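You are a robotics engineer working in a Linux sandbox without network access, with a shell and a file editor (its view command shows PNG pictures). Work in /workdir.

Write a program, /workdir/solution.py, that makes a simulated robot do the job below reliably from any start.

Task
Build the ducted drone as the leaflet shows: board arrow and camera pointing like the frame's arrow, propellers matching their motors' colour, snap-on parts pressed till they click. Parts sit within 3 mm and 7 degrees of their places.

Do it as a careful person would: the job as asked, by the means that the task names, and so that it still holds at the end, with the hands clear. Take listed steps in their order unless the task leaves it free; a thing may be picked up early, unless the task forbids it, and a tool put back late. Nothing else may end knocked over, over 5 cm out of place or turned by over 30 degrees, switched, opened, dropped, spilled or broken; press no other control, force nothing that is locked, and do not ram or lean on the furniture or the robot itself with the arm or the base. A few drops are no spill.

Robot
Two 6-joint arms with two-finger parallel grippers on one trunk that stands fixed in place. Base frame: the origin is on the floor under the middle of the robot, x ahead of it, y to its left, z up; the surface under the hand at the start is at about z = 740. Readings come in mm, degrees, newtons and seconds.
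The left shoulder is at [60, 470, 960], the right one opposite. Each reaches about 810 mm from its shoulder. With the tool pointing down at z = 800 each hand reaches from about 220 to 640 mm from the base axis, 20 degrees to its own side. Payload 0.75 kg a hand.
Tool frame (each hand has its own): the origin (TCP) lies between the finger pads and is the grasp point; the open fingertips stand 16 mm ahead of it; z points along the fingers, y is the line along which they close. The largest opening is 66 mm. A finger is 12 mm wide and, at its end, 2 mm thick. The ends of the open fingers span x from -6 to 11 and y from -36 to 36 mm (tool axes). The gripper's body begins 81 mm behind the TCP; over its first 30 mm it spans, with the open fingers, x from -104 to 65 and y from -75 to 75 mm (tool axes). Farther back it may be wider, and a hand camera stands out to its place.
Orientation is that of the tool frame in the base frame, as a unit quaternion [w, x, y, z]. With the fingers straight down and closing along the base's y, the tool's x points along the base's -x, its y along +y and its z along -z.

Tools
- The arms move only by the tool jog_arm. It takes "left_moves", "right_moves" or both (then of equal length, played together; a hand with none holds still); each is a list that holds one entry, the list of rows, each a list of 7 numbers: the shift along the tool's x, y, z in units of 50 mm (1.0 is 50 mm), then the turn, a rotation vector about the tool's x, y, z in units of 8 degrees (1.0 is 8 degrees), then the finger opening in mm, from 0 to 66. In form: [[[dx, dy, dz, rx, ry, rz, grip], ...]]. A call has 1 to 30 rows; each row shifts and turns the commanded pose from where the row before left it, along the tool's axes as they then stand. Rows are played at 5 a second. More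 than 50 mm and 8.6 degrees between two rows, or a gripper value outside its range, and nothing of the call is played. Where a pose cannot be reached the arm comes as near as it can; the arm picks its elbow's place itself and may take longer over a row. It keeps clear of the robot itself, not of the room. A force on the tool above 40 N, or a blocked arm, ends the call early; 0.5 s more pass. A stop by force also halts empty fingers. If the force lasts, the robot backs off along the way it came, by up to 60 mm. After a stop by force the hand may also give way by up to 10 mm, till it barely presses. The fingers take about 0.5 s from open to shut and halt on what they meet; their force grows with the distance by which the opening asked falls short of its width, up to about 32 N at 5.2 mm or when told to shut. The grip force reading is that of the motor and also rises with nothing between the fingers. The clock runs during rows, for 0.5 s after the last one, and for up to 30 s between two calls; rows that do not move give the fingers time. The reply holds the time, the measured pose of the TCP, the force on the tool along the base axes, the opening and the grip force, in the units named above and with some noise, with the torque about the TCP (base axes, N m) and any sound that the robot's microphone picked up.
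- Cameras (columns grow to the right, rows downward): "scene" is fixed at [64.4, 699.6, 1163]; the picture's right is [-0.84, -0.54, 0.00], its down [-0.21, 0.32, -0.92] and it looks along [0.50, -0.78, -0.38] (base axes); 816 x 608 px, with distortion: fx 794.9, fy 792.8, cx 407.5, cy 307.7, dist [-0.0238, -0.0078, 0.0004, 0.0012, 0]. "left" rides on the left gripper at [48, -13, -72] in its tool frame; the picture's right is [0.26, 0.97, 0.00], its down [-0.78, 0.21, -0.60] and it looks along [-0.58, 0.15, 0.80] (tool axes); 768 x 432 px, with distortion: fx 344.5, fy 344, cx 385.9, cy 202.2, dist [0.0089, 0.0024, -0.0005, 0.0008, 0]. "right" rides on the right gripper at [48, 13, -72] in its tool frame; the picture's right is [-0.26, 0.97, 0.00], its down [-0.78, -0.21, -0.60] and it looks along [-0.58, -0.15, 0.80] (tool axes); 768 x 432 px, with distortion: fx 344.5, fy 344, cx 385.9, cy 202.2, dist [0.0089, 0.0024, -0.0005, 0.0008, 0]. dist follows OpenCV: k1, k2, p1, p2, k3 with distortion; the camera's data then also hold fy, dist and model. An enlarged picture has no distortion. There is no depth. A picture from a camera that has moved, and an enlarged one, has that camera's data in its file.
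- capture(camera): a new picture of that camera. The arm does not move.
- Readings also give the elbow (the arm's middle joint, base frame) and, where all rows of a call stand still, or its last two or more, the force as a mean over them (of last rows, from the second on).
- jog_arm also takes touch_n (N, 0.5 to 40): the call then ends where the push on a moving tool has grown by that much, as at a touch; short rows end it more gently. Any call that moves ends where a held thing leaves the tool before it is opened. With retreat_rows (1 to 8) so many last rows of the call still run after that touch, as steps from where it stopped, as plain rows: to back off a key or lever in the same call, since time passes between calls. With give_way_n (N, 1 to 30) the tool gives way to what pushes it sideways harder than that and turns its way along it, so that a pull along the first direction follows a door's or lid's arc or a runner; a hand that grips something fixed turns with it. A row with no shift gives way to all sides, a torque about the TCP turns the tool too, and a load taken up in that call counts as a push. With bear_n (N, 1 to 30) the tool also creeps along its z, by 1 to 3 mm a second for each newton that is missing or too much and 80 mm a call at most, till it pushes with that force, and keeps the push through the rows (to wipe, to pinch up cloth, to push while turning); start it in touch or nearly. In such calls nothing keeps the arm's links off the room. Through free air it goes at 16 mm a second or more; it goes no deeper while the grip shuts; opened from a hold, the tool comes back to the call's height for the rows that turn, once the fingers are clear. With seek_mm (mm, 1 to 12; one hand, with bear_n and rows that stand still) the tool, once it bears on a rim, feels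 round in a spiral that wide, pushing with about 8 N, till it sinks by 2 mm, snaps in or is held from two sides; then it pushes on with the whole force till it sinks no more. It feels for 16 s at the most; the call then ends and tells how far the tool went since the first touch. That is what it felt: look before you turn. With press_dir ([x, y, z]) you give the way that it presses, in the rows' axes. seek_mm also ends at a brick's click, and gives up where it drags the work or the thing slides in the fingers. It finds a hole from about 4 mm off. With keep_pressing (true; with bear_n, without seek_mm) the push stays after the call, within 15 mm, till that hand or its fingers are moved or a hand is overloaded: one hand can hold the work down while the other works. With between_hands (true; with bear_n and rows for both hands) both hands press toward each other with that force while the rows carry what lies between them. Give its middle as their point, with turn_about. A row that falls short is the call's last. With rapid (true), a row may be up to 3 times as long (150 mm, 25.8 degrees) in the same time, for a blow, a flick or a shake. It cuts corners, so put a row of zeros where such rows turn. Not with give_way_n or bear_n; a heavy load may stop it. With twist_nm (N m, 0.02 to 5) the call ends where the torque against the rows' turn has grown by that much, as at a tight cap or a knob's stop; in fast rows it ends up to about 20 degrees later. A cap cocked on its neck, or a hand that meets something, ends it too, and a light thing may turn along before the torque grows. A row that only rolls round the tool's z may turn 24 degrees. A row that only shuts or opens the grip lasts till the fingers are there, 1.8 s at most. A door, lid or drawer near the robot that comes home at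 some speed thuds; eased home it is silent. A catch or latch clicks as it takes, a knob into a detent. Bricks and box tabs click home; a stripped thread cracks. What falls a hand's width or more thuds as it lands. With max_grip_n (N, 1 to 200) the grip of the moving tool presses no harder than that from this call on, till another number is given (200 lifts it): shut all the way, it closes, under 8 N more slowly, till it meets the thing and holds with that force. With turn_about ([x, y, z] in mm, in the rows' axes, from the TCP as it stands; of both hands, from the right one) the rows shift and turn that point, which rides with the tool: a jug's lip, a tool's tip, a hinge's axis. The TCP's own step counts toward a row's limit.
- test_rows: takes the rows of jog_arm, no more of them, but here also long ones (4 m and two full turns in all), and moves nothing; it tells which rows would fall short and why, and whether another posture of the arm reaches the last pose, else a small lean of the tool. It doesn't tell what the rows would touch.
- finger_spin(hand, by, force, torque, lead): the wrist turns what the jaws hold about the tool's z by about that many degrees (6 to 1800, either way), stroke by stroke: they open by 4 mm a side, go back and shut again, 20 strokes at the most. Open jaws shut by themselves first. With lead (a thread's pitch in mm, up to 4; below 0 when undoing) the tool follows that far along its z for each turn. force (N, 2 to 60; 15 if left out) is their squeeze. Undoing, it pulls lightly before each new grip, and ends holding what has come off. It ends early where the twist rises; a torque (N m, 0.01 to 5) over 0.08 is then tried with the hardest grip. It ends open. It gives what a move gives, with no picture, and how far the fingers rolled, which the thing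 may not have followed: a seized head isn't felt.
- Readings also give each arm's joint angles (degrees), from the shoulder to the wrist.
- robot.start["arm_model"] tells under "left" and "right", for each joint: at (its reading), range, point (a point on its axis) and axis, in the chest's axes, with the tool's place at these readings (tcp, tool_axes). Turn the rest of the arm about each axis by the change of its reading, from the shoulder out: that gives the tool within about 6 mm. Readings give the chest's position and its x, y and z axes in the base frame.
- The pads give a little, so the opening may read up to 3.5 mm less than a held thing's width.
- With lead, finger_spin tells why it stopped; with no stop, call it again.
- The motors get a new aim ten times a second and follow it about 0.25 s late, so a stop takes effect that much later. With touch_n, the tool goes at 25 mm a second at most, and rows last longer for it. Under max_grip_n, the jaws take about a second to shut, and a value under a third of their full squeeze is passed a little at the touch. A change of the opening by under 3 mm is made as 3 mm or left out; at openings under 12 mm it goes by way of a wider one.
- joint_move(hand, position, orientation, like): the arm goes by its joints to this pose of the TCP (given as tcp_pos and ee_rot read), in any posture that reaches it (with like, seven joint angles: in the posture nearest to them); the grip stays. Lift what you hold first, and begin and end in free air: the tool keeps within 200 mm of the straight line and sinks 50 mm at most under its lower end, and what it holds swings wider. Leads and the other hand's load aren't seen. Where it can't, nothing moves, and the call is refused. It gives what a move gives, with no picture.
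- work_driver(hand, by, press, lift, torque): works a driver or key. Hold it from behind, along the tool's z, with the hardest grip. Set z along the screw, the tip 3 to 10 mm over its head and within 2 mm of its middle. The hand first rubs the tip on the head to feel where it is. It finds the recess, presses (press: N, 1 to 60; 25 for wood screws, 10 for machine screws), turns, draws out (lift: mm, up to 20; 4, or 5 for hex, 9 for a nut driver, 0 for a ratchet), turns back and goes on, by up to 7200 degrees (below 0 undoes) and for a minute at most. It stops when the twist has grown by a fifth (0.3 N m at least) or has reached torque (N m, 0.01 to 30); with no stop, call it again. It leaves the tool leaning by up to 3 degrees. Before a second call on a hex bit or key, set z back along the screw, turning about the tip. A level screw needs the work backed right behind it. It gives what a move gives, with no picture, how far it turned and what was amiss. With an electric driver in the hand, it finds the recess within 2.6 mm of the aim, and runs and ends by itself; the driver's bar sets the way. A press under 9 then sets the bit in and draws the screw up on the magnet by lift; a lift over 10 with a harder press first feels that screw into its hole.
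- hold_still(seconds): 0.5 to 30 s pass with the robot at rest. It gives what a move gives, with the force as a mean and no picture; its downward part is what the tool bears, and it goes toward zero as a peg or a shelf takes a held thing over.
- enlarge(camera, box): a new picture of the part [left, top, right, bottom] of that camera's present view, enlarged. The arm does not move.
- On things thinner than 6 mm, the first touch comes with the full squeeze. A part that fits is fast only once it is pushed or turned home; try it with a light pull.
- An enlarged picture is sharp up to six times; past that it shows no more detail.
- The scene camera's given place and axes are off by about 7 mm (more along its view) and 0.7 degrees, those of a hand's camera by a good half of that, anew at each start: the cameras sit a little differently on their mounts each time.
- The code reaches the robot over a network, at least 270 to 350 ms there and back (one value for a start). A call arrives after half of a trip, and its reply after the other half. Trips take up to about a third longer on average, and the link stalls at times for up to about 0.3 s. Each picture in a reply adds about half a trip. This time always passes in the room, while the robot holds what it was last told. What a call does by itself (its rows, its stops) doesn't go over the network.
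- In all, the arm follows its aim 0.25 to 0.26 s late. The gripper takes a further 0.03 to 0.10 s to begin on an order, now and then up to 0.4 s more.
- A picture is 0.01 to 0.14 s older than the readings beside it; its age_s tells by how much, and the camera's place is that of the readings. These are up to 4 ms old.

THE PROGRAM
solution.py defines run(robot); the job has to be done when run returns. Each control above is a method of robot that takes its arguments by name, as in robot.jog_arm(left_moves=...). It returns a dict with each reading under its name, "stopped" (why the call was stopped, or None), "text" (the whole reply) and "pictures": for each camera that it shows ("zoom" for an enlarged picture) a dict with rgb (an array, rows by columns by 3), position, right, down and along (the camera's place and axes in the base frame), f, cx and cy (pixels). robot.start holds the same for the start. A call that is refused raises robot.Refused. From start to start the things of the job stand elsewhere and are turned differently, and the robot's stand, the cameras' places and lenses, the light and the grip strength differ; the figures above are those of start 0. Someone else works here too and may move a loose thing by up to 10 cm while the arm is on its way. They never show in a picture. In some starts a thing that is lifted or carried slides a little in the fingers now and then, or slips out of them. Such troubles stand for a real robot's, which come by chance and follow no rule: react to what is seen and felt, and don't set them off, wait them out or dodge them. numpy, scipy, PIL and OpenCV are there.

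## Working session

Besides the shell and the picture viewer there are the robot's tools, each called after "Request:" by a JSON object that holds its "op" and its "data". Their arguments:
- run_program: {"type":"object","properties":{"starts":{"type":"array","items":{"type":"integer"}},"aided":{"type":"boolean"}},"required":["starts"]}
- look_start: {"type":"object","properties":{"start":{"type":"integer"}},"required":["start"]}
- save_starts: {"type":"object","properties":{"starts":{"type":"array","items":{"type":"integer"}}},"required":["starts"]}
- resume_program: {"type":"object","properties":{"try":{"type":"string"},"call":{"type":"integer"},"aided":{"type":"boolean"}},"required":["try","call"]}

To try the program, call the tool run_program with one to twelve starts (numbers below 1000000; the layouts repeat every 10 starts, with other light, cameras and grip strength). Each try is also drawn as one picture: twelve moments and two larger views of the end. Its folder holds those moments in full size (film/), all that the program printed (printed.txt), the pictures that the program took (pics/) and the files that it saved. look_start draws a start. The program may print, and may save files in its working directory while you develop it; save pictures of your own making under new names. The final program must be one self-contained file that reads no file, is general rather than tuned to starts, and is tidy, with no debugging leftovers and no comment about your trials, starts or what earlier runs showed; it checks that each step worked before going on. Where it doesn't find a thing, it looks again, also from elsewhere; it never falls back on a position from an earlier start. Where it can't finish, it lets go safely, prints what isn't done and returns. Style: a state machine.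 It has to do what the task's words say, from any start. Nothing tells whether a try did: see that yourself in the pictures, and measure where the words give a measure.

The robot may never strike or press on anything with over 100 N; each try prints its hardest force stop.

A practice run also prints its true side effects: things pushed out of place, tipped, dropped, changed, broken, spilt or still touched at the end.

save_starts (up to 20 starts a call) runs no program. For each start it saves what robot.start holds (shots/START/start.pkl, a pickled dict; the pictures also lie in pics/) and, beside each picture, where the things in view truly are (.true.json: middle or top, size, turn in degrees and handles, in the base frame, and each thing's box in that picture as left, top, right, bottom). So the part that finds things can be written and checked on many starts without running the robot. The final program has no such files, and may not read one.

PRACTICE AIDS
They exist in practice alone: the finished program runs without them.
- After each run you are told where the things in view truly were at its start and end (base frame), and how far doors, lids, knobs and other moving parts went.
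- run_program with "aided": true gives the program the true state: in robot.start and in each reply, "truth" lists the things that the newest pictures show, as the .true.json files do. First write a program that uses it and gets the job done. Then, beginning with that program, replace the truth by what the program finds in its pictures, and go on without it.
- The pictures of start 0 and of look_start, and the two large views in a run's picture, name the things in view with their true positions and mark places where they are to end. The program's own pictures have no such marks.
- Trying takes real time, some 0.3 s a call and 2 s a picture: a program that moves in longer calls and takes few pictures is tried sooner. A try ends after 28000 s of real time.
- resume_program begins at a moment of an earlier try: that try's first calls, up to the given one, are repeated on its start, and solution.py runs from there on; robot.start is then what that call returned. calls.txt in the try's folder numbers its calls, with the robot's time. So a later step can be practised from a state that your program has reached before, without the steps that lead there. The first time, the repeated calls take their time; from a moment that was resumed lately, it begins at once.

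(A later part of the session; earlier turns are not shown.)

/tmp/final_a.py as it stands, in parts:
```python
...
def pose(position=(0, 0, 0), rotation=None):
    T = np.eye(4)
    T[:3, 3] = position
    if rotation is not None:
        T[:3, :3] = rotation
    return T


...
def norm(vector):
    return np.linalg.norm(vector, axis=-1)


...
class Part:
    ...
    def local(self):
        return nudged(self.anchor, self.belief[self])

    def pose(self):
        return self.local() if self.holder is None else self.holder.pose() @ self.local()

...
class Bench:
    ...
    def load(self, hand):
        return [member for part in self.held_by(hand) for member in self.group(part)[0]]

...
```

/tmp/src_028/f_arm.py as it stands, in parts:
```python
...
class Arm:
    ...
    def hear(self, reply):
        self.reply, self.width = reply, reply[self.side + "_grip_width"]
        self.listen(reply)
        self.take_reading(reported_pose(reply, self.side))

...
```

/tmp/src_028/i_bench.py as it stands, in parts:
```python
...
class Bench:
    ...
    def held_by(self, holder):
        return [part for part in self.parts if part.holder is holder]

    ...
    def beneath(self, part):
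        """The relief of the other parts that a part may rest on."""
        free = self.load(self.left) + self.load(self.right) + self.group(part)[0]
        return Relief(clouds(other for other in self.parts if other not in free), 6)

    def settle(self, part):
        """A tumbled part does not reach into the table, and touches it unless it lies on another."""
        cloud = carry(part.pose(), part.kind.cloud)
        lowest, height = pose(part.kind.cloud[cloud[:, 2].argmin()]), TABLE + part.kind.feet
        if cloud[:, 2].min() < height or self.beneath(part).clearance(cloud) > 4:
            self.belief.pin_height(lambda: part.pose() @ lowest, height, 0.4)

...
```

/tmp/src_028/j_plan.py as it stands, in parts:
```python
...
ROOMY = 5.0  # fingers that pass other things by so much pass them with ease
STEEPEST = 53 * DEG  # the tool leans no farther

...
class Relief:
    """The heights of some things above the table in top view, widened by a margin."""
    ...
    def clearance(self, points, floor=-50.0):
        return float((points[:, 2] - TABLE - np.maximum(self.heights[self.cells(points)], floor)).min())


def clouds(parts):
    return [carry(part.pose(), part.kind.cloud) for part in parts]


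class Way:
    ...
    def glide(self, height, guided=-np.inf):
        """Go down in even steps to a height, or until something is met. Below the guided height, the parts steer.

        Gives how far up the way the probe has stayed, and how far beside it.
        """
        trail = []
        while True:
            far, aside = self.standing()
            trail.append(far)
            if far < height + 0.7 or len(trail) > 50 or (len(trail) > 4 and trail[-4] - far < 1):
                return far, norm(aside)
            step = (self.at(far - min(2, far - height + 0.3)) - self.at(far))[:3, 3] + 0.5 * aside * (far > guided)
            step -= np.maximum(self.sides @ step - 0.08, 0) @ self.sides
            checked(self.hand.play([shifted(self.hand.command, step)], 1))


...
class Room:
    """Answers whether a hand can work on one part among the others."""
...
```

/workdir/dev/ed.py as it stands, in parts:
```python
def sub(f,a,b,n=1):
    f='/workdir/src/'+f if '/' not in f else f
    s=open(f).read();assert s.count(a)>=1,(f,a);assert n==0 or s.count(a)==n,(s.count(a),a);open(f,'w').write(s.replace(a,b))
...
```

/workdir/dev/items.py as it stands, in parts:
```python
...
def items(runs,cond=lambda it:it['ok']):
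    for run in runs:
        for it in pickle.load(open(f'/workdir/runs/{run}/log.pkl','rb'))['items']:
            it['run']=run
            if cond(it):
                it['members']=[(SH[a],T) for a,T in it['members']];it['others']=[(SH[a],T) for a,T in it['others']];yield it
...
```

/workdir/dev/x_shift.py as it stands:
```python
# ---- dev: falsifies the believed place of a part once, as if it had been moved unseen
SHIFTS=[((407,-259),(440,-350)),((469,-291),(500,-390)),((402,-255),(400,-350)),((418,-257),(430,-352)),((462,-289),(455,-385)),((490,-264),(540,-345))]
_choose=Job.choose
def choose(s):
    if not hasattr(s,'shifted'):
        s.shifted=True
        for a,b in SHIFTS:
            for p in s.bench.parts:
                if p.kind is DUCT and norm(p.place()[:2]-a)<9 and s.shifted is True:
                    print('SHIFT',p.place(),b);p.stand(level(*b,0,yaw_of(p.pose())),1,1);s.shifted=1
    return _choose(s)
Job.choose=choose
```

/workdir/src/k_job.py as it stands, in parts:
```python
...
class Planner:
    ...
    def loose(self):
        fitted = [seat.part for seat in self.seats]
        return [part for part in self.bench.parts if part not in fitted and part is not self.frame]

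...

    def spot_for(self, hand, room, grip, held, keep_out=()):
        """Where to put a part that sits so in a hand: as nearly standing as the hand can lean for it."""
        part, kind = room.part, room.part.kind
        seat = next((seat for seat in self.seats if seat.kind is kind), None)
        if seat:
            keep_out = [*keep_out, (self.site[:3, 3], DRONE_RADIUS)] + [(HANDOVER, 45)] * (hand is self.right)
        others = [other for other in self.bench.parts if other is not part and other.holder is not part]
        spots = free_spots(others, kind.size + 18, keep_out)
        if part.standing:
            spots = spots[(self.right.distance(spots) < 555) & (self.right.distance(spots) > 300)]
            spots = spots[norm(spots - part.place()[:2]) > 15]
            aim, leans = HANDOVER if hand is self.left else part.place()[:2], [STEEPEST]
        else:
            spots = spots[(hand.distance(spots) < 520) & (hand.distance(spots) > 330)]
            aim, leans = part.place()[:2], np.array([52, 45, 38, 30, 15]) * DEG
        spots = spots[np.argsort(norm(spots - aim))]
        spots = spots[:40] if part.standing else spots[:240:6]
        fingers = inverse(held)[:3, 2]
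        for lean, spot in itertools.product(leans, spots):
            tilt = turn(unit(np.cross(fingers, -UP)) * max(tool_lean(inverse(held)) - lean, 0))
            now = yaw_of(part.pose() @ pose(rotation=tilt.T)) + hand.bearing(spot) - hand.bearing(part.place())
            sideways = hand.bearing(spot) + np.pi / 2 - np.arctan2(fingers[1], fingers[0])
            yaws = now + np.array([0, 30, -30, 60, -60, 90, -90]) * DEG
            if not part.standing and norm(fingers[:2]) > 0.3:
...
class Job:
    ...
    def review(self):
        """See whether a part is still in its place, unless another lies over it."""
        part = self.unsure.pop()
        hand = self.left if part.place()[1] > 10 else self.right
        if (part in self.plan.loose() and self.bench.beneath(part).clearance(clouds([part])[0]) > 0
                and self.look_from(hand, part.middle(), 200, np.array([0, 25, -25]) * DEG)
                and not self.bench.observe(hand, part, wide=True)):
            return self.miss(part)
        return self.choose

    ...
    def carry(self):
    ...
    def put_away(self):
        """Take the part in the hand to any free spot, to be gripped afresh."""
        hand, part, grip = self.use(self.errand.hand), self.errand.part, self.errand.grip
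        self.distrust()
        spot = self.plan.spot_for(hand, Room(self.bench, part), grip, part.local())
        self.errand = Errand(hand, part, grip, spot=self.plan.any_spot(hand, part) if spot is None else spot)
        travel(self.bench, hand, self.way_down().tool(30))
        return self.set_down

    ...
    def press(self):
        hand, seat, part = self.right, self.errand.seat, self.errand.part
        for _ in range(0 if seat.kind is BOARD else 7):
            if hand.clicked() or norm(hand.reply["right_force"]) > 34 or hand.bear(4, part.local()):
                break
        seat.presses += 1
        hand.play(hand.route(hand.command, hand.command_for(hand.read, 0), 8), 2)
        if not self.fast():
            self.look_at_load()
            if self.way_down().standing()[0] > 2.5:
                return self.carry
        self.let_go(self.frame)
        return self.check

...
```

```bash
cd /workdir; for s in 9 5 7 4 6; do echo "== $s"; grep  "SHIFT\|REVIEW\|PUT_AWAY\|APPROACH" runs/031_start$s/log.txt | cut -c1-90 | head -12; done; echo; awk '/seated canopy/{f=1} f' runs/031_start8/log.txt | grep -v "^   glide to 26\|^   glide to 12\|^SURVEY" | cut -c1-210 | head -130
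```

```text
== 9
SHIFT [ 403.84 -263.34  739.97] (440, -350)
APPROACH c81 t=116.7 cpu=34 right frame at [ 566.59 -108.4 ] roll 52 lean 15 cost 0.0 q [ 
REVIEW c138 t=239.5 cpu=127 
REVIEW c140 t=250.9 cpu=127 
REVIEW c142 t=254.8 cpu=128 
APPROACH c148 t=262.1 cpu=130 right duct at [ 404.5  -265.46] roll 7 lean 0 cost 2.0 q [ 2
APPROACH c189 t=327.3 cpu=132 right frame at [ 400.36 -174.91] roll -1 lean 8 cost 0.0 q [
APPROACH c200 t=407.5 cpu=268 right frame at [ 443.61 -264.26] roll 58 lean 2 cost 1.0 q [
APPROACH c243 t=479.7 cpu=272 right duct at [ 524.85 -272.62] roll -16 lean 0 cost 0.0 q [
APPROACH c286 t=546.7 cpu=276 right flight board at [ 360.11 -382.42] roll -26 lean 0 cost
APPROACH c345 t=631.1 cpu=278 right canopy at [ 715.33 -383.98] roll -5 lean 22 cost 0.0 q
APPROACH c388 t=697.0 cpu=281 right canopy at [ 557.44 -519.28] roll -5 lean 0 cost 0.0 q 
== 5
SHIFT [ 399.81 -261.18  739.99] (440, -350)
APPROACH c103 t=152.8 cpu=51 right frame at [ 555.5  -128.33] roll 37 lean 8 cost 0.0 q [3
APPROACH c113 t=183.0 cpu=64 right frame at [486.93 -91.24] roll -45 lean 0 cost 1.0 q [ 4
REVIEW c176 t=323.0 cpu=142 
REVIEW c178 t=332.0 cpu=142 
REVIEW c181 t=334.8 cpu=142 
REVIEW c184 t=346.6 cpu=143 
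APPROACH c189 t=354.1 cpu=145 right duct at [ 392.93 -273.97] roll 5 lean 0 cost 2.0 q [ 2
APPROACH c229 t=418.6 cpu=147 right frame at [ 412.18 -175.08] roll 0 lean 4 cost 0.0 q [4
APPROACH c239 t=498.8 cpu=287 right frame at [ 434.26 -281.1 ] roll 69 lean 12 cost 1.0 q 
APPROACH c287 t=586.8 cpu=293 right flight board at [ 317.84 -361.47] roll 12 lean 0 cost 
APPROACH c346 t=673.1 cpu=295 right canopy at [ 602.62 -424.03] roll 4 lean 0 cost 0.0 q [
== 7
SHIFT [ 418.87 -257.93  739.99] (430, -352)
APPROACH c64 t=87.7 cpu=32 right frame at [ 584.98 -108.69] roll 20 lean 15 cost 0.0 q [36
REVIEW c124 t=210.7 cpu=122 
REVIEW c126 t=222.2 cpu=124 
APPROACH c133 t=230.9 cpu=128 right duct at [ 418.55 -258.5 ] roll 5 lean 0 cost 2.0 q [ 2
APPROACH c172 t=294.5 cpu=130 right frame at [ 412.29 -170.32] roll -2 lean 7 cost 0.0 q [
APPROACH c183 t=374.5 cpu=268 right frame at [ 441.64 -255.67] roll 69 lean 10 cost 1.0 q 
APPROACH c232 t=458.7 cpu=274 right flight board at [ 493.68 -430.19] roll 20 lean 0 cost 
APPROACH c292 t=541.7 cpu=276 right canopy at [ 642.82 -354.56] roll 5 lean 8 cost 0.0 q [
APPROACH c327 t=592.5 cpu=277 right canopy at [ 642.64 -354.71] roll 5 lean 8 cost 0.0 q [
APPROACH c368 t=652.1 cpu=279 right canopy at [ 529.68 -310.17] roll 5 lean 0 cost 0.0 q [
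APPROACH c449 t=762.8 cpu=282 right duct at [ 439.23 -361.55] roll -34 lean 0 cost 0.0 q [
== 4
APPROACH c61 t=67.7 cpu=37 right duct at [ 467.88 -281.48] roll 14 lean 0 cost 0.0 q [25. 
APPROACH c106 t=160.4 cpu=43 right frame at [533.76 -86.72] roll 22 lean 8 cost 0.0 q [40.
APPROACH c153 t=234.3 cpu=47 right flight board at [ 466.05 -419.63] roll -27 lean 0 cost 
APPROACH c213 t=319.9 cpu=49 right canopy at [ 637.02 -398.4 ] roll 2 lean 0 cost 0.0 q [ 
APPROACH c298 t=460.1 cpu=76 right duct at [ 531.95 -323.41] roll 12 lean 0 cost 0.0 q [17
APPROACH c365 t=558.5 cpu=84 left duct at [475.91 101.65] roll 39 lean 0 cost 0.0 q [-42. 
APPROACH c408 t=562.7 cpu=86 right duct at [319.65  -0.03] roll -19 lean 0 cost 0.0 q [ 61
APPROACH c417 t=645.4 cpu=89 right duct at [363.83 -32.04] roll -25 lean 0 cost 0.0 q [ 55
APPROACH c509 t=793.6 cpu=114 right duct at [ 653.31 -264.94] roll 55 lean 0 cost 2.0 q [1
APPROACH c549 t=856.7 cpu=116 right duct at [ 559.21 -300.44] roll 28 lean 0 cost 0.0 q [1
APPROACH c635 t=976.4 cpu=118 left duct at [649.94  69.69] roll -89 lean 22 cost 4.2 q [-3
APPROACH c681 t=980.9 cpu=121 right duct at [320.68  -0.44] roll -12 lean 0 cost 0.0 q [ 6
== 6
SHIFT [ 489.58 -263.3   740.  ] (540, -345)
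APPROACH c97 t=143.6 cpu=54 right frame at [ 520.5  -109.46] roll 35 lean 0 cost 0.0 q [38
APPROACH c133 t=232.7 cpu=130 right frame at [ 493.13 -127.3 ] roll 24 lean 0 cost 0.0 q [
APPROACH c183 t=305.4 cpu=133 right flight board at [ 321.56 -289.2 ] roll 24 lean 0 cost 
APPROACH c243 t=385.7 cpu=135 right canopy at [ 605.73 -358.56] roll 4 lean 0 cost 0.0 q [
APPROACH c307 t=473.4 cpu=137 right duct at [ 540. -345.] roll -9 lean 0 cost 0.0 q [15. 4
APPROACH c313 t=484.1 cpu=139 right duct at [ 488.9  -263.06] roll -88 lean 0 cost 0.0 q [
APPROACH c378 t=576.6 cpu=141 left duct at [438.85 102.78] roll 22 lean 0 cost 0.0 q [-44.
APPROACH c422 t=580.7 cpu=144 right duct at [320.75  -2.25] roll -36 lean 0 cost 0.0 q [ 6
APPROACH c489 t=741.0 cpu=147 left duct at [573.6  107.16] roll -65 lean 0 cost 2.0 q [-33
APPROACH c536 t=745.4 cpu=149 right duct at [320.    -0.36] roll 11 lean 0 cost 0.0 q [61.
APPROACH c604 t=912.3 cpu=151 right duct at [ 674.35 -264.7 ] roll 54 lean 8 cost 2.3 q [1

   seated canopy True [ 0.15 -0.08  0.26]
CHOOSE c270 t=394.5 cpu=37 
APPROACH c270 t=394.5 cpu=37 right duct at [ 625.4  -292.07] roll 121 lean 0 cost 0.0 q [ 17.  66.  37.  -0.  77. 121.] -> seat
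  [65 c273 r duct table ok 0.87/0.87/0.65/0.69] n=966 span=34.374788367648826 step [ 2.97 -0.5   0.51] [ 0.03 -0.06  0.3 ] sd [0.05 0.08 0.14] m=0
GRASP c273 t=404.6 cpu=38 
  [66 c280 r duct table ok 0.87] n=1368 span=0.0 step [-0.17  0.06  0.25] [ 0.02 -0.01 -0.02] sd [0.03 0.04 0.08] m=1
   glide to 0.0 c287: 12.7(-1.1,-0.9) 11.9(-0.8,0.1) 10.7(-0.3,0.4) 5.1(2.2,0.4) 3.3(0.6,0.4) 1.4(0.0,0.5) -0.1(0.5,0.2) ang [-0.08 -0.25 -0.01]
CARRY c294 t=433.6 cpu=38 
  [67 c298 r duct hand ok 0.66] n=1195 span=0.0 step [-0.41 -0.4   0.63] [0.28 0.15 0.1 ] sd [0.05 0.04 0.08] m=0 held [ 0.5  -0.04 -0.47 -0.31 -0.07 -0.1 ]
ALIGN c298 t=444.2 cpu=39 
  [68 c299 r frame table ok 0.66] n=1123 span=0.0 step [ 0.03  0.23 -0.06] [-0.   -0.05 -0.02] sd [0.06 0.1  0.17] m=0
   glide to 30.0 c300: 45.0(-2.1,-0.1) 42.7(-0.8,-0.3) 41.5(-0.4,-0.4) 38.9(-0.0,0.9) 37.5(0.0,0.7) 35.3(-0.3,0.6) 33.0(0.3,0.3) 31.4(-0.2,0.0) 30.4(-0.2,0.2) ang [-0.6   0.59 -0.11]
  [69 c309 r duct hand ok 0.67] n=1193 span=0.0 step [-0.04 -0.04  0.11] [ 0.06  0.   -0.01] sd [0.05 0.04 0.08] m=0 held [ 0.53 -0.05 -0.54 -0.36 -0.11 -0.09]
  [70 c310 r frame table ok 0.63] n=960 span=0.0 step [ 0.25 -0.17 -0.05] [ 0.02 -0.05  0.02] sd [0.06 0.1  0.15] m=1
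   glide to 19.0 c310: 30.5(-0.0,-0.1) 28.3(-0.5,-0.2) 26.3(0.4,-0.4) 23.8(0.4,0.2) 21.9(0.4,0.2) 19.6(0.1,-0.1) ang [-0.65  0.57 -0.09]
   glide to -3.0 c315: 19.6(0.1,-0.1) 18.7(0.1,-0.0) 18.3(-0.7,-0.1) 17.2(-1.2,-0.4) 16.4(-1.6,-0.3) 15.5(-1.6,-0.2) 14.0(-1.6,0.0) 10.7(-1.3,-0.0) 8.7(-1.3,0.1) 8.5(-1.6,0.1) 8.3(-1.8,0.1) 8.1(-2.0,-0.0) ang [
PRESS c326 t=479.8 cpu=39 
   bear c327 moved [ 0.76  0.47 -0.4 ] F [-7.36  1.34 25.93] 26.4 []
   bear c328 moved [ 0.27  0.42 -0.3 ] F [-4.21  1.56 26.8 ] 26.4 []
   bear c329 moved [-0.09  0.41 -0.2 ] F [-5.16  1.17 29.2 ] 26.4 []
   bear c330 moved [-0.17  0.11 -0.3 ] F [-3.    1.72 33.14] 26.4 []
   bear c331 moved [-0.17  0.11 -0.3 ] F [-5.96  0.86 36.25] 26.4 []
  [71 c333 r duct hand FAIL 0.19] n=1128 span=0.0 step [ 0.78  0.64 -0.02] [-0.1  -0.43  0.61] sd [0.09 0.05 0.12] m=8 held [ 0.53 -0.05 -0.54 -0.36 -0.11 -0.1 ]
  [72 c334 r duct hand ok 0.49/0.46/0.38/0.40/0.42/0.28/0.59/0.24/0.24/0.26/0.27/0.34/0.48/0.27] n=1035 span=8 step [ 0.27 -0.11  2.43] [-6.14 -7.45 -0.33] sd [0.07 0.06 0.09] m=13 held [ 0.33 -0.35 -2.96  9.15
CARRY c334 t=490.5 cpu=40 
  [73 c338 r duct hand ok 0.59] n=1162 span=0.0 step [ 0.12 -0.04  0.1 ] [-0.46 -0.83 -0.39] sd [0.05 0.05 0.08] m=4 held [ 0.28 -0.43 -3.09  9.96 -1.97  0.27]
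PUT_AWAY c338 t=499.5 cpu=41 
SET_DOWN c339 t=503.3 cpu=41 
   glide to -0.3 c340: 17.5(-2.0,-1.2) 16.1(-1.5,-1.2) 12.9(-0.3,-1.3) 12.2(-0.7,-0.6) 10.8(-0.7,0.3) 9.3(-0.0,0.4) 8.8(-1.1,0.8) 8.4(-2.2,1.2) 8.4(-3.7,1.5) ang [-0.59  1.55 -0.56]
  !c356 stopped in row 2 (right hand): the force on the tool passed its limit at 46 N (the readings are from after the stop); the commanded pose is now the measured one ['stopped in row 2 (right hand): the forc
Setback: the arm was stopped: stopped in row 2 (right hand): the force on the tool passed its limit at 46 N (the readings are from after the stop); the commanded pose is now the measured one
RECOVER c356 t=525.9 cpu=41 
  [74 c357 r duct hand FAIL 0.17] n=1151 span=0.0 step [-0.3  -0.05  0.49] [ 0.04  0.05 -0.14] sd [0.06 0.05 0.11] m=1 held [ 0.28 -0.43 -3.09  9.96 -1.97  0.27]
  [75 c358 r duct hand ok 0.32/0.35/0.24/0.35/0.40/0.23/0.33/0.23/0.20/0.20/0.20/0.40/0.54/0.65/0.47/0.22/0.46/0.55/0.50/0.37/0.35/0.54/0.40/0.38] n=1011 span=8 step [0.43 0.32 2.16] [ 13.18 -10.56   1.48] sd [
CARRY c359 t=530.1 cpu=43 
  [76 c363 r duct hand ok 0.72] n=1059 span=0.0 step [-0.2   0.18  0.26] [1.17 1.08 0.27] sd [0.04 0.04 0.08] m=8 held [ -0.31  -0.15  -5.26   0.29 -16.23   0.3 ]
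SET_DOWN c363 t=536.6 cpu=43 
   glide to -0.3 c364: 20.6(-3.0,0.8) 20.2(-3.1,0.5) 19.9(-3.2,0.4) 19.6(-2.9,0.1) 19.2(-2.6,-0.2) 18.6(-0.8,-1.2) 18.4(-1.3,-1.1) 18.2(-1.8,-1.0) ang [-1.56  1.95 -1.43]
  !c373 stopped in row 2 (right hand): the force on the tool passed its limit at 45 N (the readings are from after the stop); the commanded pose is now the measured one ['stopped in row 2 (right hand): the forc
Setback: the arm was stopped: stopped in row 2 (right hand): the force on the tool passed its limit at 45 N (the readings are from after the stop); the commanded pose is now the measured one
RECOVER c373 t=551.2 cpu=43 
  [77 c374 r duct hand ok 0.77] n=1069 span=0.0 step [-0.09  0.15  0.28] [0.56 0.11 0.16] sd [0.04 0.04 0.07] m=5 held [ -0.29  -0.09  -5.37  -0.15 -16.31   0.16]
CARRY c375 t=553.5 cpu=43 
  [78 c379 r duct hand ok 0.75] n=1061 span=0.0 step [-0.06  0.09  0.25] [0.17 0.43 0.07] sd [0.04 0.04 0.07] m=1 held [ -0.29  -0.06  -5.46  -0.42 -15.99   0.02]
SET_DOWN c379 t=559.3 cpu=43 
   glide to -0.3 c380: 20.0(-1.9,-0.6) 19.7(-2.2,-0.6) 19.4(-2.3,-0.3) 19.1(-2.5,-0.3) 18.5(-2.6,-0.5) 18.0(-2.5,-0.5) 18.1(-2.4,-0.4) ang [-1.    1.92 -1.2 ]
  !c389 stopped in row 2 (right hand): the force on the tool passed its limit at 46 N (the readings are from after the stop); the commanded pose is now the measured one ['stopped in row 2 (right hand): the forc
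Setback: the arm was stopped: stopped in row 2 (right hand): the force on the tool passed its limit at 46 N (the readings are from after the stop); the commanded pose is now the measured one
RECOVER c389 t=573.6 cpu=43 
  [79 c390 r duct hand ok 0.77] n=1066 span=0.0 step [-0.04  0.08  0.2 ] [ 0.26 -0.3   0.07] sd [0.04 0.03 0.07] m=3 held [ -0.3   -0.05  -5.51  -0.5  -16.28   0.01]
CARRY c391 t=575.8 cpu=43 
  [80 c395 r duct hand ok 0.76] n=1061 span=0.0 step [-0.04  0.03  0.16] [-0.08  0.11  0.01] sd [0.04 0.04 0.07] m=0 held [ -0.28  -0.04  -5.57  -0.46 -16.16  -0.02]
SET_DOWN c395 t=581.5 cpu=43 
   glide to -0.3 c396: 19.7(-2.5,-0.7) 19.5(-2.4,-0.7) 19.0(-2.7,-0.7) 18.7(-2.6,-0.7) 18.6(-2.3,-0.6) ang [-0.63  1.46 -0.99]
   glide to -0.3 c400: 18.6(-2.3,-0.6) 18.2(-2.3,-0.4) 17.7(-2.2,-0.3) 17.4(-2.3,-0.1) 16.8(-2.4,-0.3) 16.7(-2.5,-0.2) ang [-1.12  2.61 -1.53]
  !c406 None ["right hand out of reach, approached as far as the arm can: row 1 (row 1: the arm can't take that pose from this posture; short by 0.0 mm and 4.0 degrees)"]
  [81 c413 r battery table ok 0.88/0.88/0.89/0.90] n=311 span=45 step [ 2.02  0.37 -1.7 ] [-0.08  0.12  9.8 ] sd [0.43 0.08 0.38] m=2
  [82 c414 r duct table FAIL 0.00] n=0 span=28.0351529537183 step [0. 0. 0.] [0. 0. 0.] sd [15.18 15.41  1.94] m=0
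  HUNT [83 c416 suspect duct 0.82/19 0.81/19 0.81/19 0.81/19 0.61/19] at [ 419. -323.  767.] lean 19 | truth [420.0, -323.0, 766.0] tilt 19 cpu 11
CONFIRM c416 t=610.4 cpu=55 
  [84 c418 r duct table ok 0.73] n=1638 span=0.0 step [ 0.   -0.01  0.01] [ 0.01 -0.02 -0.01] sd [0.06 0.13 0.22] m=0
  HUNT [85 c418 confirm duct 0.71/19 0.71/19 0.71/19 0.71/19 0.70/19] at [ 419. -323.  766.] lean 19 | truth [420.0, -323.0, 766.0] tilt 19 cpu 3
  areas ['0.01/19', '0.01/19', '1.74/35', '0.03/19', '0.00/19', '0.01/19']
  HUNT -> at [ 419. -323.  766.] lean 19 | truth [420.0, -323.0, 766.0] tilt 19
CHOOSE c418 t=628.6 cpu=58 
REVIEW c418 t=628.6 cpu=58 
CHOOSE c418 t=628.6 cpu=58 
APPROACH c418 t=628.6 cpu=58 right duct at [ 422.26 -320.43] roll 4 lean 19 cost 2.0 q [ 13.  20. 127.  24.  15. -21.] -> (array([ 380., -360.]), 0) TUMBLED 19 w 1.6 slack 17.0
  [86 c421 r duct table ok 0.76/0.76/0.45/0.49] n=1069 span=17.293116748941934 step [ 0.48 -0.36  0.36] [ 0.01 -0.28 -0.15] sd [0.11 0.1  0.14] m=0
GRASP c421 t=639.5 cpu=58 
  [87 c428 r duct table ok 0.78] n=1266 span=0.0 step [-0.25  0.12  0.19] [0.04 0.03 0.04] sd [0.07 0.06 0.09] m=2
   glide to 0.0 c435: 12.2(-0.1,0.2) 10.2(-0.2,-0.3) 8.0(-0.8,-0.6) 5.5(-0.3,-0.4) 3.6(0.4,-0.1) 1.2(0.5,-0.3) -0.9(0.5,0.2) ang [-0.   -0.05  0.28]
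CARRY c442 t=668.0 cpu=59 
  [88 c446 r duct hand ok 0.65] n=1020 span=0.0 step [-0.44 -0.18  1.23] [ 0.38 -0.21  1.32] sd [0.07 0.07 0.16] m=1 held [ 0.31 -0.03 -0.92 -0.34 -0.27 -1.31]
SET_DOWN c446 t=674.9 cpu=59 
   glide to -0.3 c447: 13.8(-0.2,0.7) 13.1(0.2,0.6) 10.7(0.3,0.4) 8.7(-0.2,0.1) 6.3(-0.1,-0.2) 4.3(0.1,-0.6) 1.9(1.0,0.3) 0.2(0.3,0.3) ang [ 0.03  0.06 -0.09]
  [89 c458 r duct table ok 0.81/0.81/0.59/0.60] n=844 span=45 step [-0.24  0.29  0.27] [0.04 0.01 0.17] sd [0.1  0.07 0.19] m=0
CHOOSE c458 t=693.8 cpu=60 
APPROACH c458 t=693.8 cpu=60 right duct at [ 379.59 -360.02] roll -5 lean 0 cost 0.0 q [ 19.  24. 123.   0.  33.  -5.] -> seat
  [90 c461 r duct table ok 0.82/0.82/0.61/0.61] n=1255 span=16.864193928572085 step [-0.05 -0.43 -0.05] [0.06 0.01 0.01] sd [0.06 0.04 0.11] m=0
GRASP c461 t=700.6 cpu=60 
  [91 c468 r duct table ok 0.78] n=1415 span=0.0 step [-0.12 -0.12  0.01] [ 0.11  0.   -0.03] sd [0.05 0.03 0.08] m=1
   glide to 0.0 c474: 12.3(-0.2,-0.7) 10.5(-0.2,-0.4) 8.0(-0.2,-0.2) 5.9(-0.3,0.0) 3.8(0.2,0.4) 2.1(1.3,0.5) -0.7(1.5,0.1) ang [ 0.15 -0.04 -0.09]
CARRY c481 t=728.0 cpu=61 
  [92 c485 r duct hand ok 0.64] n=1227 span=0.0 step [1.2  1.05 1.24] [ 0.06 -0.07 -0.13] sd [0.06 0.04 0.08] m=2 held [-1.59  0.01 -1.13 -0.   -0.09  0.13]
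ALIGN c485 t=736.1 cpu=61 
  [93 c486 r frame table ok 0.62] n=1265 span=0.0 step [ 0.9   2.34 -0.05] [ 0.02 -0.01  0.55] sd [0.07 0.11 0.17] m=24
   glide to 30.0 c487: 41.8(-1.4,0.4) 39.7(-0.9,0.4) 37.8(0.3,0.0) 36.0(-0.1,-0.0) 34.2(-0.4,-0.1) 32.1(0.3,-0.2) 30.5(0.6,0.8) ang [-0.24  0.31 -0.1 ]
  [94 c494 r duct hand ok 0.64] n=1216 span=0.0 step [-0.04 -0.02  0.05] [ 0.02 -0.   -0.01] sd [0.05 0.04 0.08] m=0 held [-1.56  0.01 -1.15 -0.03 -0.08  0.13]
  [95 c495 r frame table ok 0.61] n=858 span=0.0 step [ 0.03  0.57 -0.57] [-0.03 -0.04  0.31] sd [0.07 0.1  0.15] m=2
   glide to 19.0 c495: 30.2(1.0,0.7) 27.6(0.6,0.4) 25.7(0.1,0.3) 24.4(-0.1,0.1) 22.7(-0.6,-0.1) 21.0(-0.3,0.0) 18.8(-0.5,-0.3) ang [-0.28  0.31  0.19]
   glide to -3.0 c501: 18.8(-0.5,-0.3) 18.4(-0.7,-0.2) 18.0(-1.1,-0.2) 16.8(-1.6,-0.5) 15.4(-1.5,-0.2) 14.3(-1.6,-0.3) 12.5(-0.9,-0.2) 8.6(-0.2,-0.3) 7.4(-0.6,-0.1) 7.1(-1.1,0.0) 6.8(-1.3,0.2) 6.5(-1.9,0.0) ang
PRESS c512 t=769.9 cpu=61 
   bear c513 moved [ 0.55  0.13 -0.3 ] F [-2.81  1.28 24.  ] 26.4 []
   bear c514 moved [ 0.05  0.08 -0.1 ] F [-6.38  1.52 27.02] 26.4 []
   bear c515 moved [-0.08  0.05 -0.1 ] F [-6.78  1.06 30.08] 26.4 []
   bear c516 moved [ 0.05  0.08 -0.3 ] F [ 1.85  1.18 34.43] 26.4 []
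  [96 c518 r duct hand FAIL 0.16] n=1178 span=0.0 step [0.38 0.31 0.18] [ 0.07 -0.53  0.76] sd [0.1  0.06 0.13] m=6 held [-1.56  0.01 -1.15 -0.03 -0.08  0.13]
  [97 c519 r duct hand ok 0.47/0.27/0.35/0.38/0.48/0.70/0.61/0.34/0.24/0.30/0.42/0.47/0.37/0.24] n=1037 span=8 step [ 0.82 -0.23  2.45] [ -4.86 -10.98  -0.77] sd [0.05 0.06 0.09] m=19 held [-2.04 -0.71 -3.67 10
CARRY c519 t=779.0 cpu=63 
PUT_AWAY c519 t=779.0 cpu=63 
SET_DOWN c521 t=786.2 cpu=63 
   glide to -0.3 c522: 14.9(-2.6,-1.8) 13.0(-1.4,-1.9) 11.8(-1.7,-1.7) 7.6(1.3,-0.0) 5.7(1.2,1.0) 3.3(0.6,0.8) 1.6(0.4,0.5) 0.5(0.2,0.6) -0.1(0.0,0.6) ang [-0.01  0.04  0.26]
  [98 c537 r duct table FAIL 0.00] n=0 span=45 step [0. 0. 0.] [0. 0. 0.] sd [27.16 27.31  2.16] m=0
  HUNT [99 c539 suspect duct 0.77/0 0.77/0 0.76/0 0.76/0 0.76/0] at [ 411. -330.  753.] lean 0 | truth [412.0, -330.0, 753.0] tilt 0 cpu 12
CONFIRM c539 t=812.7 cpu=75 
  [100 c541 r duct table ok 0.77] n=1607 span=0.0 step [ 0.01 -0.01  0.24] [ 0.02  0.06 -0.04] sd [0.06 0.12 0.21] m=0
  HUNT [101 c541 confirm duct 0.75/0 0.74/0 0.74/1 0.74/0 0.30/176] at [ 411. -330.  753.] lean 0 | truth [412.0, -330.0, 753.0] tilt 0 cpu 4
  areas ['0.00/0', '0.01/0', '0.02/1', '1.68/176', '0.01/0']
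  HUNT -> at [ 411. -330.  753.] lean 0 | truth [412.0, -330.0, 753.0] tilt 0
CHOOSE c541 t=831.0 cpu=79 
REVIEW c541 t=831.0 cpu=79 
CHOOSE c541 t=831.0 cpu=79 
APPROACH c541 t=831.0 cpu=79 right duct at [ 410.83 -330.  ] roll 1 lean 0 cost 0.0 q [ 22.  29. 113.   0.  38.   1.] -> seat
  [102 c544 r duct table ok 0.91/0.91/0.65/0.66] n=1253 span=17.00722438633682 step [ 0.41 -0.3   0.04] [-0.06  0.01 -0.07] sd [0.06 0.04 0.11] m=0
GRASP c544 t=842.4 cpu=80 
  [103 c550 r duct table ok 0.85] n=1432 span=0.0 step [-0.02  0.01  0.21] [-0.02 -0.02  0.01] sd [0.04 0.03 0.08] m=0
   glide to 0.0 c557: 12.0(0.9,0.4) 10.6(0.1,0.1) 8.2(-0.2,0.1) 5.7(-0.4,-0.1) 4.1(-0.1,-0.2) 2.2(0.0,-0.2) 0.5(-0.1,0.1) ang [ 0.07 -0.12  0.29]
CARRY c564 t=869.5 cpu=80 
  [104 c568 r duct hand ok 0.65] n=1200 span=0.0 step [-0.   -0.05  0.09] [0.5  0.11 0.29] sd [0.05 0.04 0.08] m=0 held [ 0.03 -0.03 -0.08 -0.45 -0.25 -0.29]
ALIGN c568 t=877.0 cpu=80 
  [105 c569 r frame table FAIL 0.45] n=1237 span=0.0 step [ 1.53  1.29 -0.07] [-0.03 -0.07  0.57] sd [0.07 0.12 0.19] m=18
  [106 c570 r frame table ok 0.69/0.69/0.22/0.14] n=990 span=17.04122601321337 step [ 1.61  1.9  -0.04] [-0.01 -0.02  1.18] sd [0.08 0.11 0.19] m=0
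   glide to 30.0 c571: 41.9(0.9,-1.7) 39.0(0.2,-0.6) 37.8(-0.1,0.6) 35.4(-0.2,0.5) 32.6(-0.5,0.4) 31.0(-0.2,-0.0) 29.6(-0.1,0.1) ang [ 0.02 -0.01 -0.09]
  [107 c578 r duct hand ok 0.67] n=1193 span=0.0 step [ 0.02  0.02 -0.01] [ 0.1   0.05 -0.02] sd [0.05 0.04 0.08] m=0 held [ 0.01 -0.03 -0.08 -0.54 -0.27 -0.28]
  [108 c579 r frame table ok 0.62] n=924 span=0.0 step [-0.07 -0.08 -0.2 ] [ 0.02 -0.02  0.02] sd [0.07 0.1  0.14] m=1
   glide to 19.0 c579: 29.2(-0.2,-0.2) 27.7(-0.3,-0.0) 26.0(-0.0,-0.2) 23.8(0.1,0.7) 21.7(-0.1,0.7) 20.6(-0.1,0.4) 18.9(-0.6,0.5) ang [-0.11  0.05 -0.06]
   glide to -3.0 c585: 18.9(-0.6,0.5) 18.3(-0.9,0.3) 16.5(-1.4,0.1) 15.8(-1.3,0.1) 14.7(-1.3,0.2) 11.7(-1.0,-0.1) 10.0(-1.2,0.2) 7.7(-0.9,0.3) 7.5(-1.1,0.3) 7.2(-1.6,0.1) 6.9(-2.2,-0.2) ang [-0.58  0.97  0.2 ]
PRESS c595 t=911.2 cpu=82 
   bear c596 moved [ 0.11  0.17 -0.3 ] F [-3.3   0.39 21.49] 26.4 []
```

```bash
cd /workdir; cat > /tmp/f.py <<'E'
import glob,pickle,re,numpy as np
rows={}
for d in sorted(glob.glob('runs/028_*')+glob.glob('runs/031_*')):
    if d.endswith('031_start8'): continue
    M={c:(k,o) for c,n,k,o in pickle.load(open(d+'/log.pkl','rb'))['moves'] if n=='jog_arm'}
    st=None
    for l in open(d+'/log.txt'):
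        m=re.match(r'([A-Z_]+) c',l)
        if m: st=m[1]
        m=re.match(r'   glide to (\S+) c(\d+): (.*) ang',l)
        if m:
            fars=[float(x.split('(')[0]) for x in m[3].split()];c=int(m[2])
            for i,far in enumerate(fars[1:]):
                if c+1+i in M:
                    k,o=M[c+1+i];side=next(a for a in k if a.endswith('_moves'))[:-6];F=np.array(o[side+'_force'])
                    key=(st,'low' if far<2.5 else 'mid' if st=='ALIGN' and float(m[1])<0 else 'air')
                    rows.setdefault(key,[]).append((F[2],np.linalg.norm(F)))
for k,v in sorted(rows.items()):
    v=np.array(v);print(k,len(v),'Fz',np.percentile(v[:,0],[50,99,99.9,100]).round(1),'|F|',np.percentile(v[:,1],[50,99,99.9,100]).round(1))
E
python3 /tmp/f.py
```

```text
('ALIGN', 'air') 2926 Fz [4.  5.5 5.8 6.3] |F| [ 5.1 16.6 20.  20.9]
('ALIGN', 'low') 908 Fz [ 9.8 22.3 28.9 29.6] |F| [10.5 23.4 31.8 31.8]
('ALIGN', 'mid') 938 Fz [ 4.3  6.5 11.9 13.4] |F| [ 4.9  8.4 13.6 14.1]
('GRASP', 'air') 6590 Fz [3.6 5.4 5.9 6.2] |F| [ 5.8 26.  27.7 28.4]
('GRASP', 'low') 742 Fz [4.  5.4 5.8 5.8] |F| [ 5.5 26.9 27.9 28.1]
('SET_DOWN', 'air') 1139 Fz [ 4.  19.8 24.9 26. ] |F| [ 4.9 20.9 28.3 28.7]
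('SET_DOWN', 'low') 546 Fz [ 6.  16.  19.5 21.8] |F| [ 7.1 17.8 21.8 22.1]
```

```bash
cd /workdir; python3 - <<'E'
import sys;sys.path.insert(0,'dev')
from ed import *
f='k_job.py'
sub(f,"if (part in self.plan.loose() and self.bench.beneath(part).clearance(clouds([part])[0]) > 0\n","if (part in self.plan.loose() and not self.bench.covered(part)\n")
sub('i_bench.py','''    def settle(self, part):''','''    def covered(self, part):
        """Whether a tumbled part lies over a part."""
        tumbled = [other for other in self.held_by(None) if not other.standing and other is not part]
        return Relief(clouds(tumbled)).clearance(carry(part.pose(), part.kind.cloud)) < 0

    def settle(self, part):''')
sub(f,'''    def spot_for(self, hand, room, grip, held, keep_out=()):
        """Where to put a part that sits so in a hand: as nearly standing as the hand can lean for it."""''','''    def spot_for(self, hand, room, grip, held, keep_out=(), away=0.0):
        """Where to put a part that sits so in a hand: about so far away, and as upright as the hand can lean for it."""''')
sub(f,"spots = spots[np.argsort(norm(spots - aim))]","spots = spots[np.argsort(np.abs(norm(spots - aim) - away))]")
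sub(f,"spot = self.plan.spot_for(hand, Room(self.bench, part), grip, part.local())","spot = self.plan.spot_for(hand, Room(self.bench, part), grip, part.local(), away=190 * bool(self.errand.seat))")
sub(f,'''"""Take the part in the hand to any free spot, to be gripped afresh."""''','''"""Take the part in the hand to a free spot, clear of what may block its seat, to be gripped afresh."""''')
sub('j_plan.py','''            if far < height + 0.7 or len(trail) > 50 or (len(trail) > 4 and trail[-4] - far < 1):
''','''            met = self.hand.force[2] > FIRM or (len(trail) > 4 and trail[-4] - far < 1)
            if met or far < height + 0.7 or len(trail) > 50:
''')
sub('j_plan.py','''STEEPEST =''','''FIRM = 18.0  # an upward force of so many newtons is more than the joints' friction
STEEPEST =''')
sub('f_arm.py','''self.reply, self.width = reply, reply[self.side + "_grip_width"]''','''self.reply, self.width, self.force = reply, reply[self.side + "_grip_width"], reply[self.side + "_force"]''')
sub(f,'norm(hand.reply["right_force"]) > 34','norm(hand.force) > 34')
sub('dev/x_shift.py',"((469,-291),(500,-390)),((402,-255),(400,-350)),((418,-257),(430,-352)),((462,-289),(455,-385)),((490,-264),(540,-345))","((469,-291),(455,-405)),((462,-289),(430,-415))")
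sub('dev/x_shift.py',"<9 and","<14 and")
sub('dev/x_shift.py',"((407,-259),(440,-350)),","((418,-257),(430,-352)),")
E
python3 dev/build.py dev/x_shift.py dev/x_log.py; awk 'length>120' src/*.py
```

```text
2493 lines
```

Request:
{"op": "run_program", "data": {"starts": [8,4,18,7], "aided": true}}

```text
start 8: the program ran to its end; ended at 2209 s after 1446 calls; force stops 0; side effects: none; picture: runs/032_start8/film.png
truly, at the start (base frame, mm): ducted drone frame middle [539.0, -114.0, 756.0], turned -54.0 degrees; flight board middle [550.0, -440.0, 746.0], turned -94.0 degrees; propeller duct middle [501.0, 55.0, 753.0], turned -80.0 degrees; propeller duct middle [469.0, -291.0, 753.0], turned -85.0 degrees; propeller duct middle [629.0, -292.0, 753.0], turned -104.0 degrees; propeller duct middle [637.0, 71.0, 753.0], turned -101.0 degrees; push-on propeller middle [395.0, 112.0, 748.0], turned -84.0 degrees; push-on propeller middle [443.0, 215.0, 748.0], turned -103.0 degrees; push-on propeller middle [672.0, 192.0, 748.0], turned -103.0 degrees; push-on propeller middle [527.0, 164.0, 748.0], turned -99.0 degrees; camera canopy middle [685.0, -413.0, 754.0], turned -99.0 degrees; clip-in battery middle [546.0, -369.0, 749.0], turned 1.0 degrees; video antenna middle [601.0, 145.0, 762.0], turned -78.0 degrees; thumb nut middle [450.0, 337.0, 746.0], turned -90.0 degrees; thumb nut middle [508.0, 337.0, 746.0], turned -90.0 degrees; spacer middle [450.0, 387.0, 752.0], turned -90.0 degrees
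truly, at the end (base frame, mm): ducted drone frame middle [433.0, -156.0, 756.0], turned -52.0 degrees; propeller duct middle [511.0, -169.0, 760.0], turned -52.0 degrees; propeller duct middle [425.0, -235.0, 760.0], turned -53.0 degrees; propeller duct middle [355.0, -143.0, 760.0], turned 37.0 degrees; propeller duct middle [440.0, -77.0, 760.0], turned 128.0 degrees; push-on propeller middle [355.0, -143.0, 772.0], turned 128.0 degrees; push-on propeller middle [425.0, -235.0, 772.0], turned 128.0 degrees; push-on propeller middle [511.0, -169.0, 772.0], turned 127.0 degrees; push-on propeller middle [440.0, -77.0, 772.0], turned 128.0 degrees; camera canopy middle [432.0, -156.0, 762.0], turned -52.0 degrees; clip-in battery middle [433.0, -156.0, 780.0], turned -52.0 degrees; video antenna middle [472.0, -126.0, 770.0], turned -98.0 degrees; spacer middle [450.0, 387.0, 752.0], turned -90.0 degrees; thumb nut middle [450.0, 337.0, 746.0], turned -90.0 degrees; top plate middle [480.0, 475.0, 748.0], turned -95.0 degrees; spacer middle [508.0, 387.0, 752.0], turned -90.0 degrees
The drone is built.

start 4: the program ran to its end; ended at 2103 s after 1372 calls; force stops 0; side effects: none; picture: runs/032_start4/film.png
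truly, at the start (base frame, mm): ducted drone frame middle [531.0, -91.0, 756.0], turned -72.0 degrees; propeller duct middle [477.0, 100.0, 753.0], turned -82.0 degrees; propeller duct middle [462.0, -289.0, 753.0], turned -76.0 degrees; propeller duct middle [652.0, -268.0, 753.0], turned -99.0 degrees; propeller duct middle [649.0, 67.0, 753.0], turned -80.0 degrees; push-on propeller middle [353.0, 142.0, 748.0], turned -113.0 degrees; push-on propeller middle [456.0, 228.0, 748.0], turned -74.0 degrees; push-on propeller middle [649.0, 202.0, 748.0], turned -79.0 degrees; push-on propeller middle [553.0, 250.0, 748.0], turned -71.0 degrees; camera canopy middle [632.0, -401.0, 754.0], turned -84.0 degrees; clip-in battery middle [520.0, -418.0, 749.0], turned 7.0 degrees; video antenna middle [553.0, 145.0, 762.0], turned -69.0 degrees; thumb nut middle [450.0, 337.0, 746.0], turned -90.0 degrees; thumb nut middle [508.0, 337.0, 746.0], turned -90.0 degrees; spacer middle [450.0, 387.0, 752.0], turned -90.0 degrees; spacer middle [508.0, 387.0, 752.0], turned -90.0 degrees
truly, at the end (base frame, mm): ducted drone frame middle [413.0, -184.0, 756.0], turned -50.0 degrees; propeller duct middle [334.0, -174.0, 760.0], turned -140.0 degrees; propeller duct middle [409.0, -263.0, 760.0], turned -140.0 degrees; propeller duct middle [491.0, -193.0, 760.0], turned -50.0 degrees; propeller duct middle [417.0, -104.0, 760.0], turned -141.0 degrees; push-on propeller middle [334.0, -174.0, 772.0], turned 130.0 degrees; push-on propeller middle [409.0, -263.0, 772.0], turned 130.0 degrees; push-on propeller middle [491.0, -193.0, 772.0], turned 129.0 degrees; push-on propeller middle [417.0, -104.0, 772.0], turned 130.0 degrees; camera canopy middle [412.0, -184.0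, 762.0], turned -50.0 degrees; clip-in battery middle [413.0, -184.0, 780.0], turned -50.0 degrees; video antenna middle [450.0, -152.0, 770.0], turned -168.0 degrees; spacer middle [450.0, 387.0, 752.0], turned -90.0 degrees; thumb nut middle [450.0, 337.0, 746.0], turned -90.0 degrees; top plate middle [480.0, 475.0, 748.0], turned -95.0 degrees; spacer middle [508.0, 387.0, 752.0], turned -90.0 degrees
The drone is built.

start 18: the program ran to its end; ended at 2309 s after 1483 calls; force stops 0; side effects: none; picture: runs/032_start18/film.png
truly, at the start (base frame, mm): ducted drone frame middle [539.0, -114.0, 756.0], turned -54.0 degrees; flight board middle [550.0, -440.0, 746.0], turned -94.0 degrees; propeller duct middle [501.0, 55.0, 753.0], turned -80.0 degrees; propeller duct middle [469.0, -291.0, 753.0], turned -85.0 degrees; propeller duct middle [629.0, -292.0, 753.0], turned -104.0 degrees; propeller duct middle [637.0, 71.0, 753.0], turned -101.0 degrees; push-on propeller middle [395.0, 112.0, 748.0], turned -84.0 degrees; push-on propeller middle [443.0, 215.0, 748.0], turned -103.0 degrees; push-on propeller middle [672.0, 192.0, 748.0], turned -103.0 degrees; push-on propeller middle [527.0, 164.0, 748.0], turned -99.0 degrees; camera canopy middle [685.0, -413.0, 754.0], turned -99.0 degrees; clip-in battery middle [546.0, -369.0, 749.0], turned 1.0 degrees; video antenna middle [601.0, 145.0, 762.0], turned -78.0 degrees; thumb nut middle [450.0, 337.0, 746.0], turned -90.0 degrees; thumb nut middle [508.0, 337.0, 746.0], turned -90.0 degrees; spacer middle [450.0, 387.0, 752.0], turned -90.0 degrees
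truly, at the end (base frame, mm): ducted drone frame middle [433.0, -157.0, 756.0], turned -49.0 degrees; propeller duct middle [512.0, -166.0, 760.0], turned -49.0 degrees; propeller duct middle [430.0, -236.0, 760.0], turned -49.0 degrees; propeller duct middle [355.0, -148.0, 760.0], turned 41.0 degrees; propeller duct middle [437.0, -78.0, 760.0], turned 131.0 degrees; push-on propeller middle [355.0, -148.0, 772.0], turned 130.0 degrees; push-on propeller middle [430.0, -236.0, 772.0], turned 131.0 degrees; push-on propeller middle [512.0, -166.0, 772.0], turned 130.0 degrees; push-on propeller middle [437.0, -78.0, 772.0], turned 131.0 degrees; camera canopy middle [433.0, -157.0, 762.0], turned -49.0 degrees; clip-in battery middle [433.0, -157.0, 780.0], turned -49.0 degrees; video antenna middle [471.0, -125.0, 770.0], turned -64.0 degrees; spacer middle [450.0, 387.0, 752.0], turned -90.0 degrees; thumb nut middle [450.0, 337.0, 746.0], turned -90.0 degrees; top plate middle [480.0, 475.0, 748.0], turned -95.0 degrees; spacer middle [508.0, 387.0, 752.0], turned -90.0 degrees
Setback: the fingers did not get down round the canopy
The drone is built.

start 7: the program ran to its end; ended at 2345 s after 1531 calls; force stops 0; side effects: none; picture: runs/032_start7/film.png
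truly, at the start (base frame, mm): ducted drone frame middle [587.0, -107.0, 756.0], turned -75.0 degrees; flight board middle [496.0, -429.0, 746.0], turned -104.0 degrees; propeller duct middle [500.0, 65.0, 753.0], turned -112.0 degrees; propeller duct middle [418.0, -257.0, 753.0], turned -114.0 degrees; propeller duct middle [624.0, -265.0, 753.0], turned -96.0 degrees; propeller duct middle [637.0, 60.0, 753.0], turned -92.0 degrees; push-on propeller middle [423.0, 239.0, 748.0], turned -111.0 degrees; push-on propeller middle [553.0, 258.0, 748.0], turned -78.0 degrees; push-on propeller middle [623.0, 240.0, 748.0], turned -67.0 degrees; push-on propeller middle [501.0, 195.0, 748.0], turned -111.0 degrees; camera canopy middle [645.0, -353.0, 754.0], turned -84.0 degrees; clip-in battery middle [553.0, -395.0, 749.0], turned 25.0 degrees; video antenna middle [656.0, 176.0, 762.0], turned -118.0 degrees; thumb nut middle [450.0, 337.0, 746.0], turned -90.0 degrees
truly, at the end (base frame, mm): ducted drone frame middle [414.0, -174.0, 756.0], turned -50.0 degrees; propeller duct middle [336.0, -164.0, 760.0], turned -140.0 degrees; propeller duct middle [410.0, -253.0, 760.0], turned -50.0 degrees; propeller duct middle [493.0, -184.0, 760.0], turned -50.0 degrees; propeller duct middle [419.0, -95.0, 760.0], turned -140.0 degrees; push-on propeller middle [336.0, -164.0, 772.0], turned 130.0 degrees; push-on propeller middle [419.0, -95.0, 772.0], turned 130.0 degrees; push-on propeller middle [493.0, -184.0, 772.0], turned 129.0 degrees; push-on propeller middle [410.0, -253.0, 772.0], turned 130.0 degrees; camera canopy middle [414.0, -174.0, 762.0], turned -50.0 degrees; clip-in battery middle [414.0, -174.0, 780.0], turned 130.0 degrees; video antenna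 middle [452.0, -142.0, 770.0], turned -155.0 degrees; spacer middle [450.0, 387.0, 752.0], turned -90.0 degrees; thumb nut middle [450.0, 337.0, 746.0], turned -90.0 degrees; spacer middle [508.0, 387.0, 752.0], turned -90.0 degrees; top plate middle [480.0, 475.0, 748.0], turned -95.0 degrees
Setback: the fingers did not get down round the duct
Setback: the fingers did not get down round the antenna
The drone is built.
```

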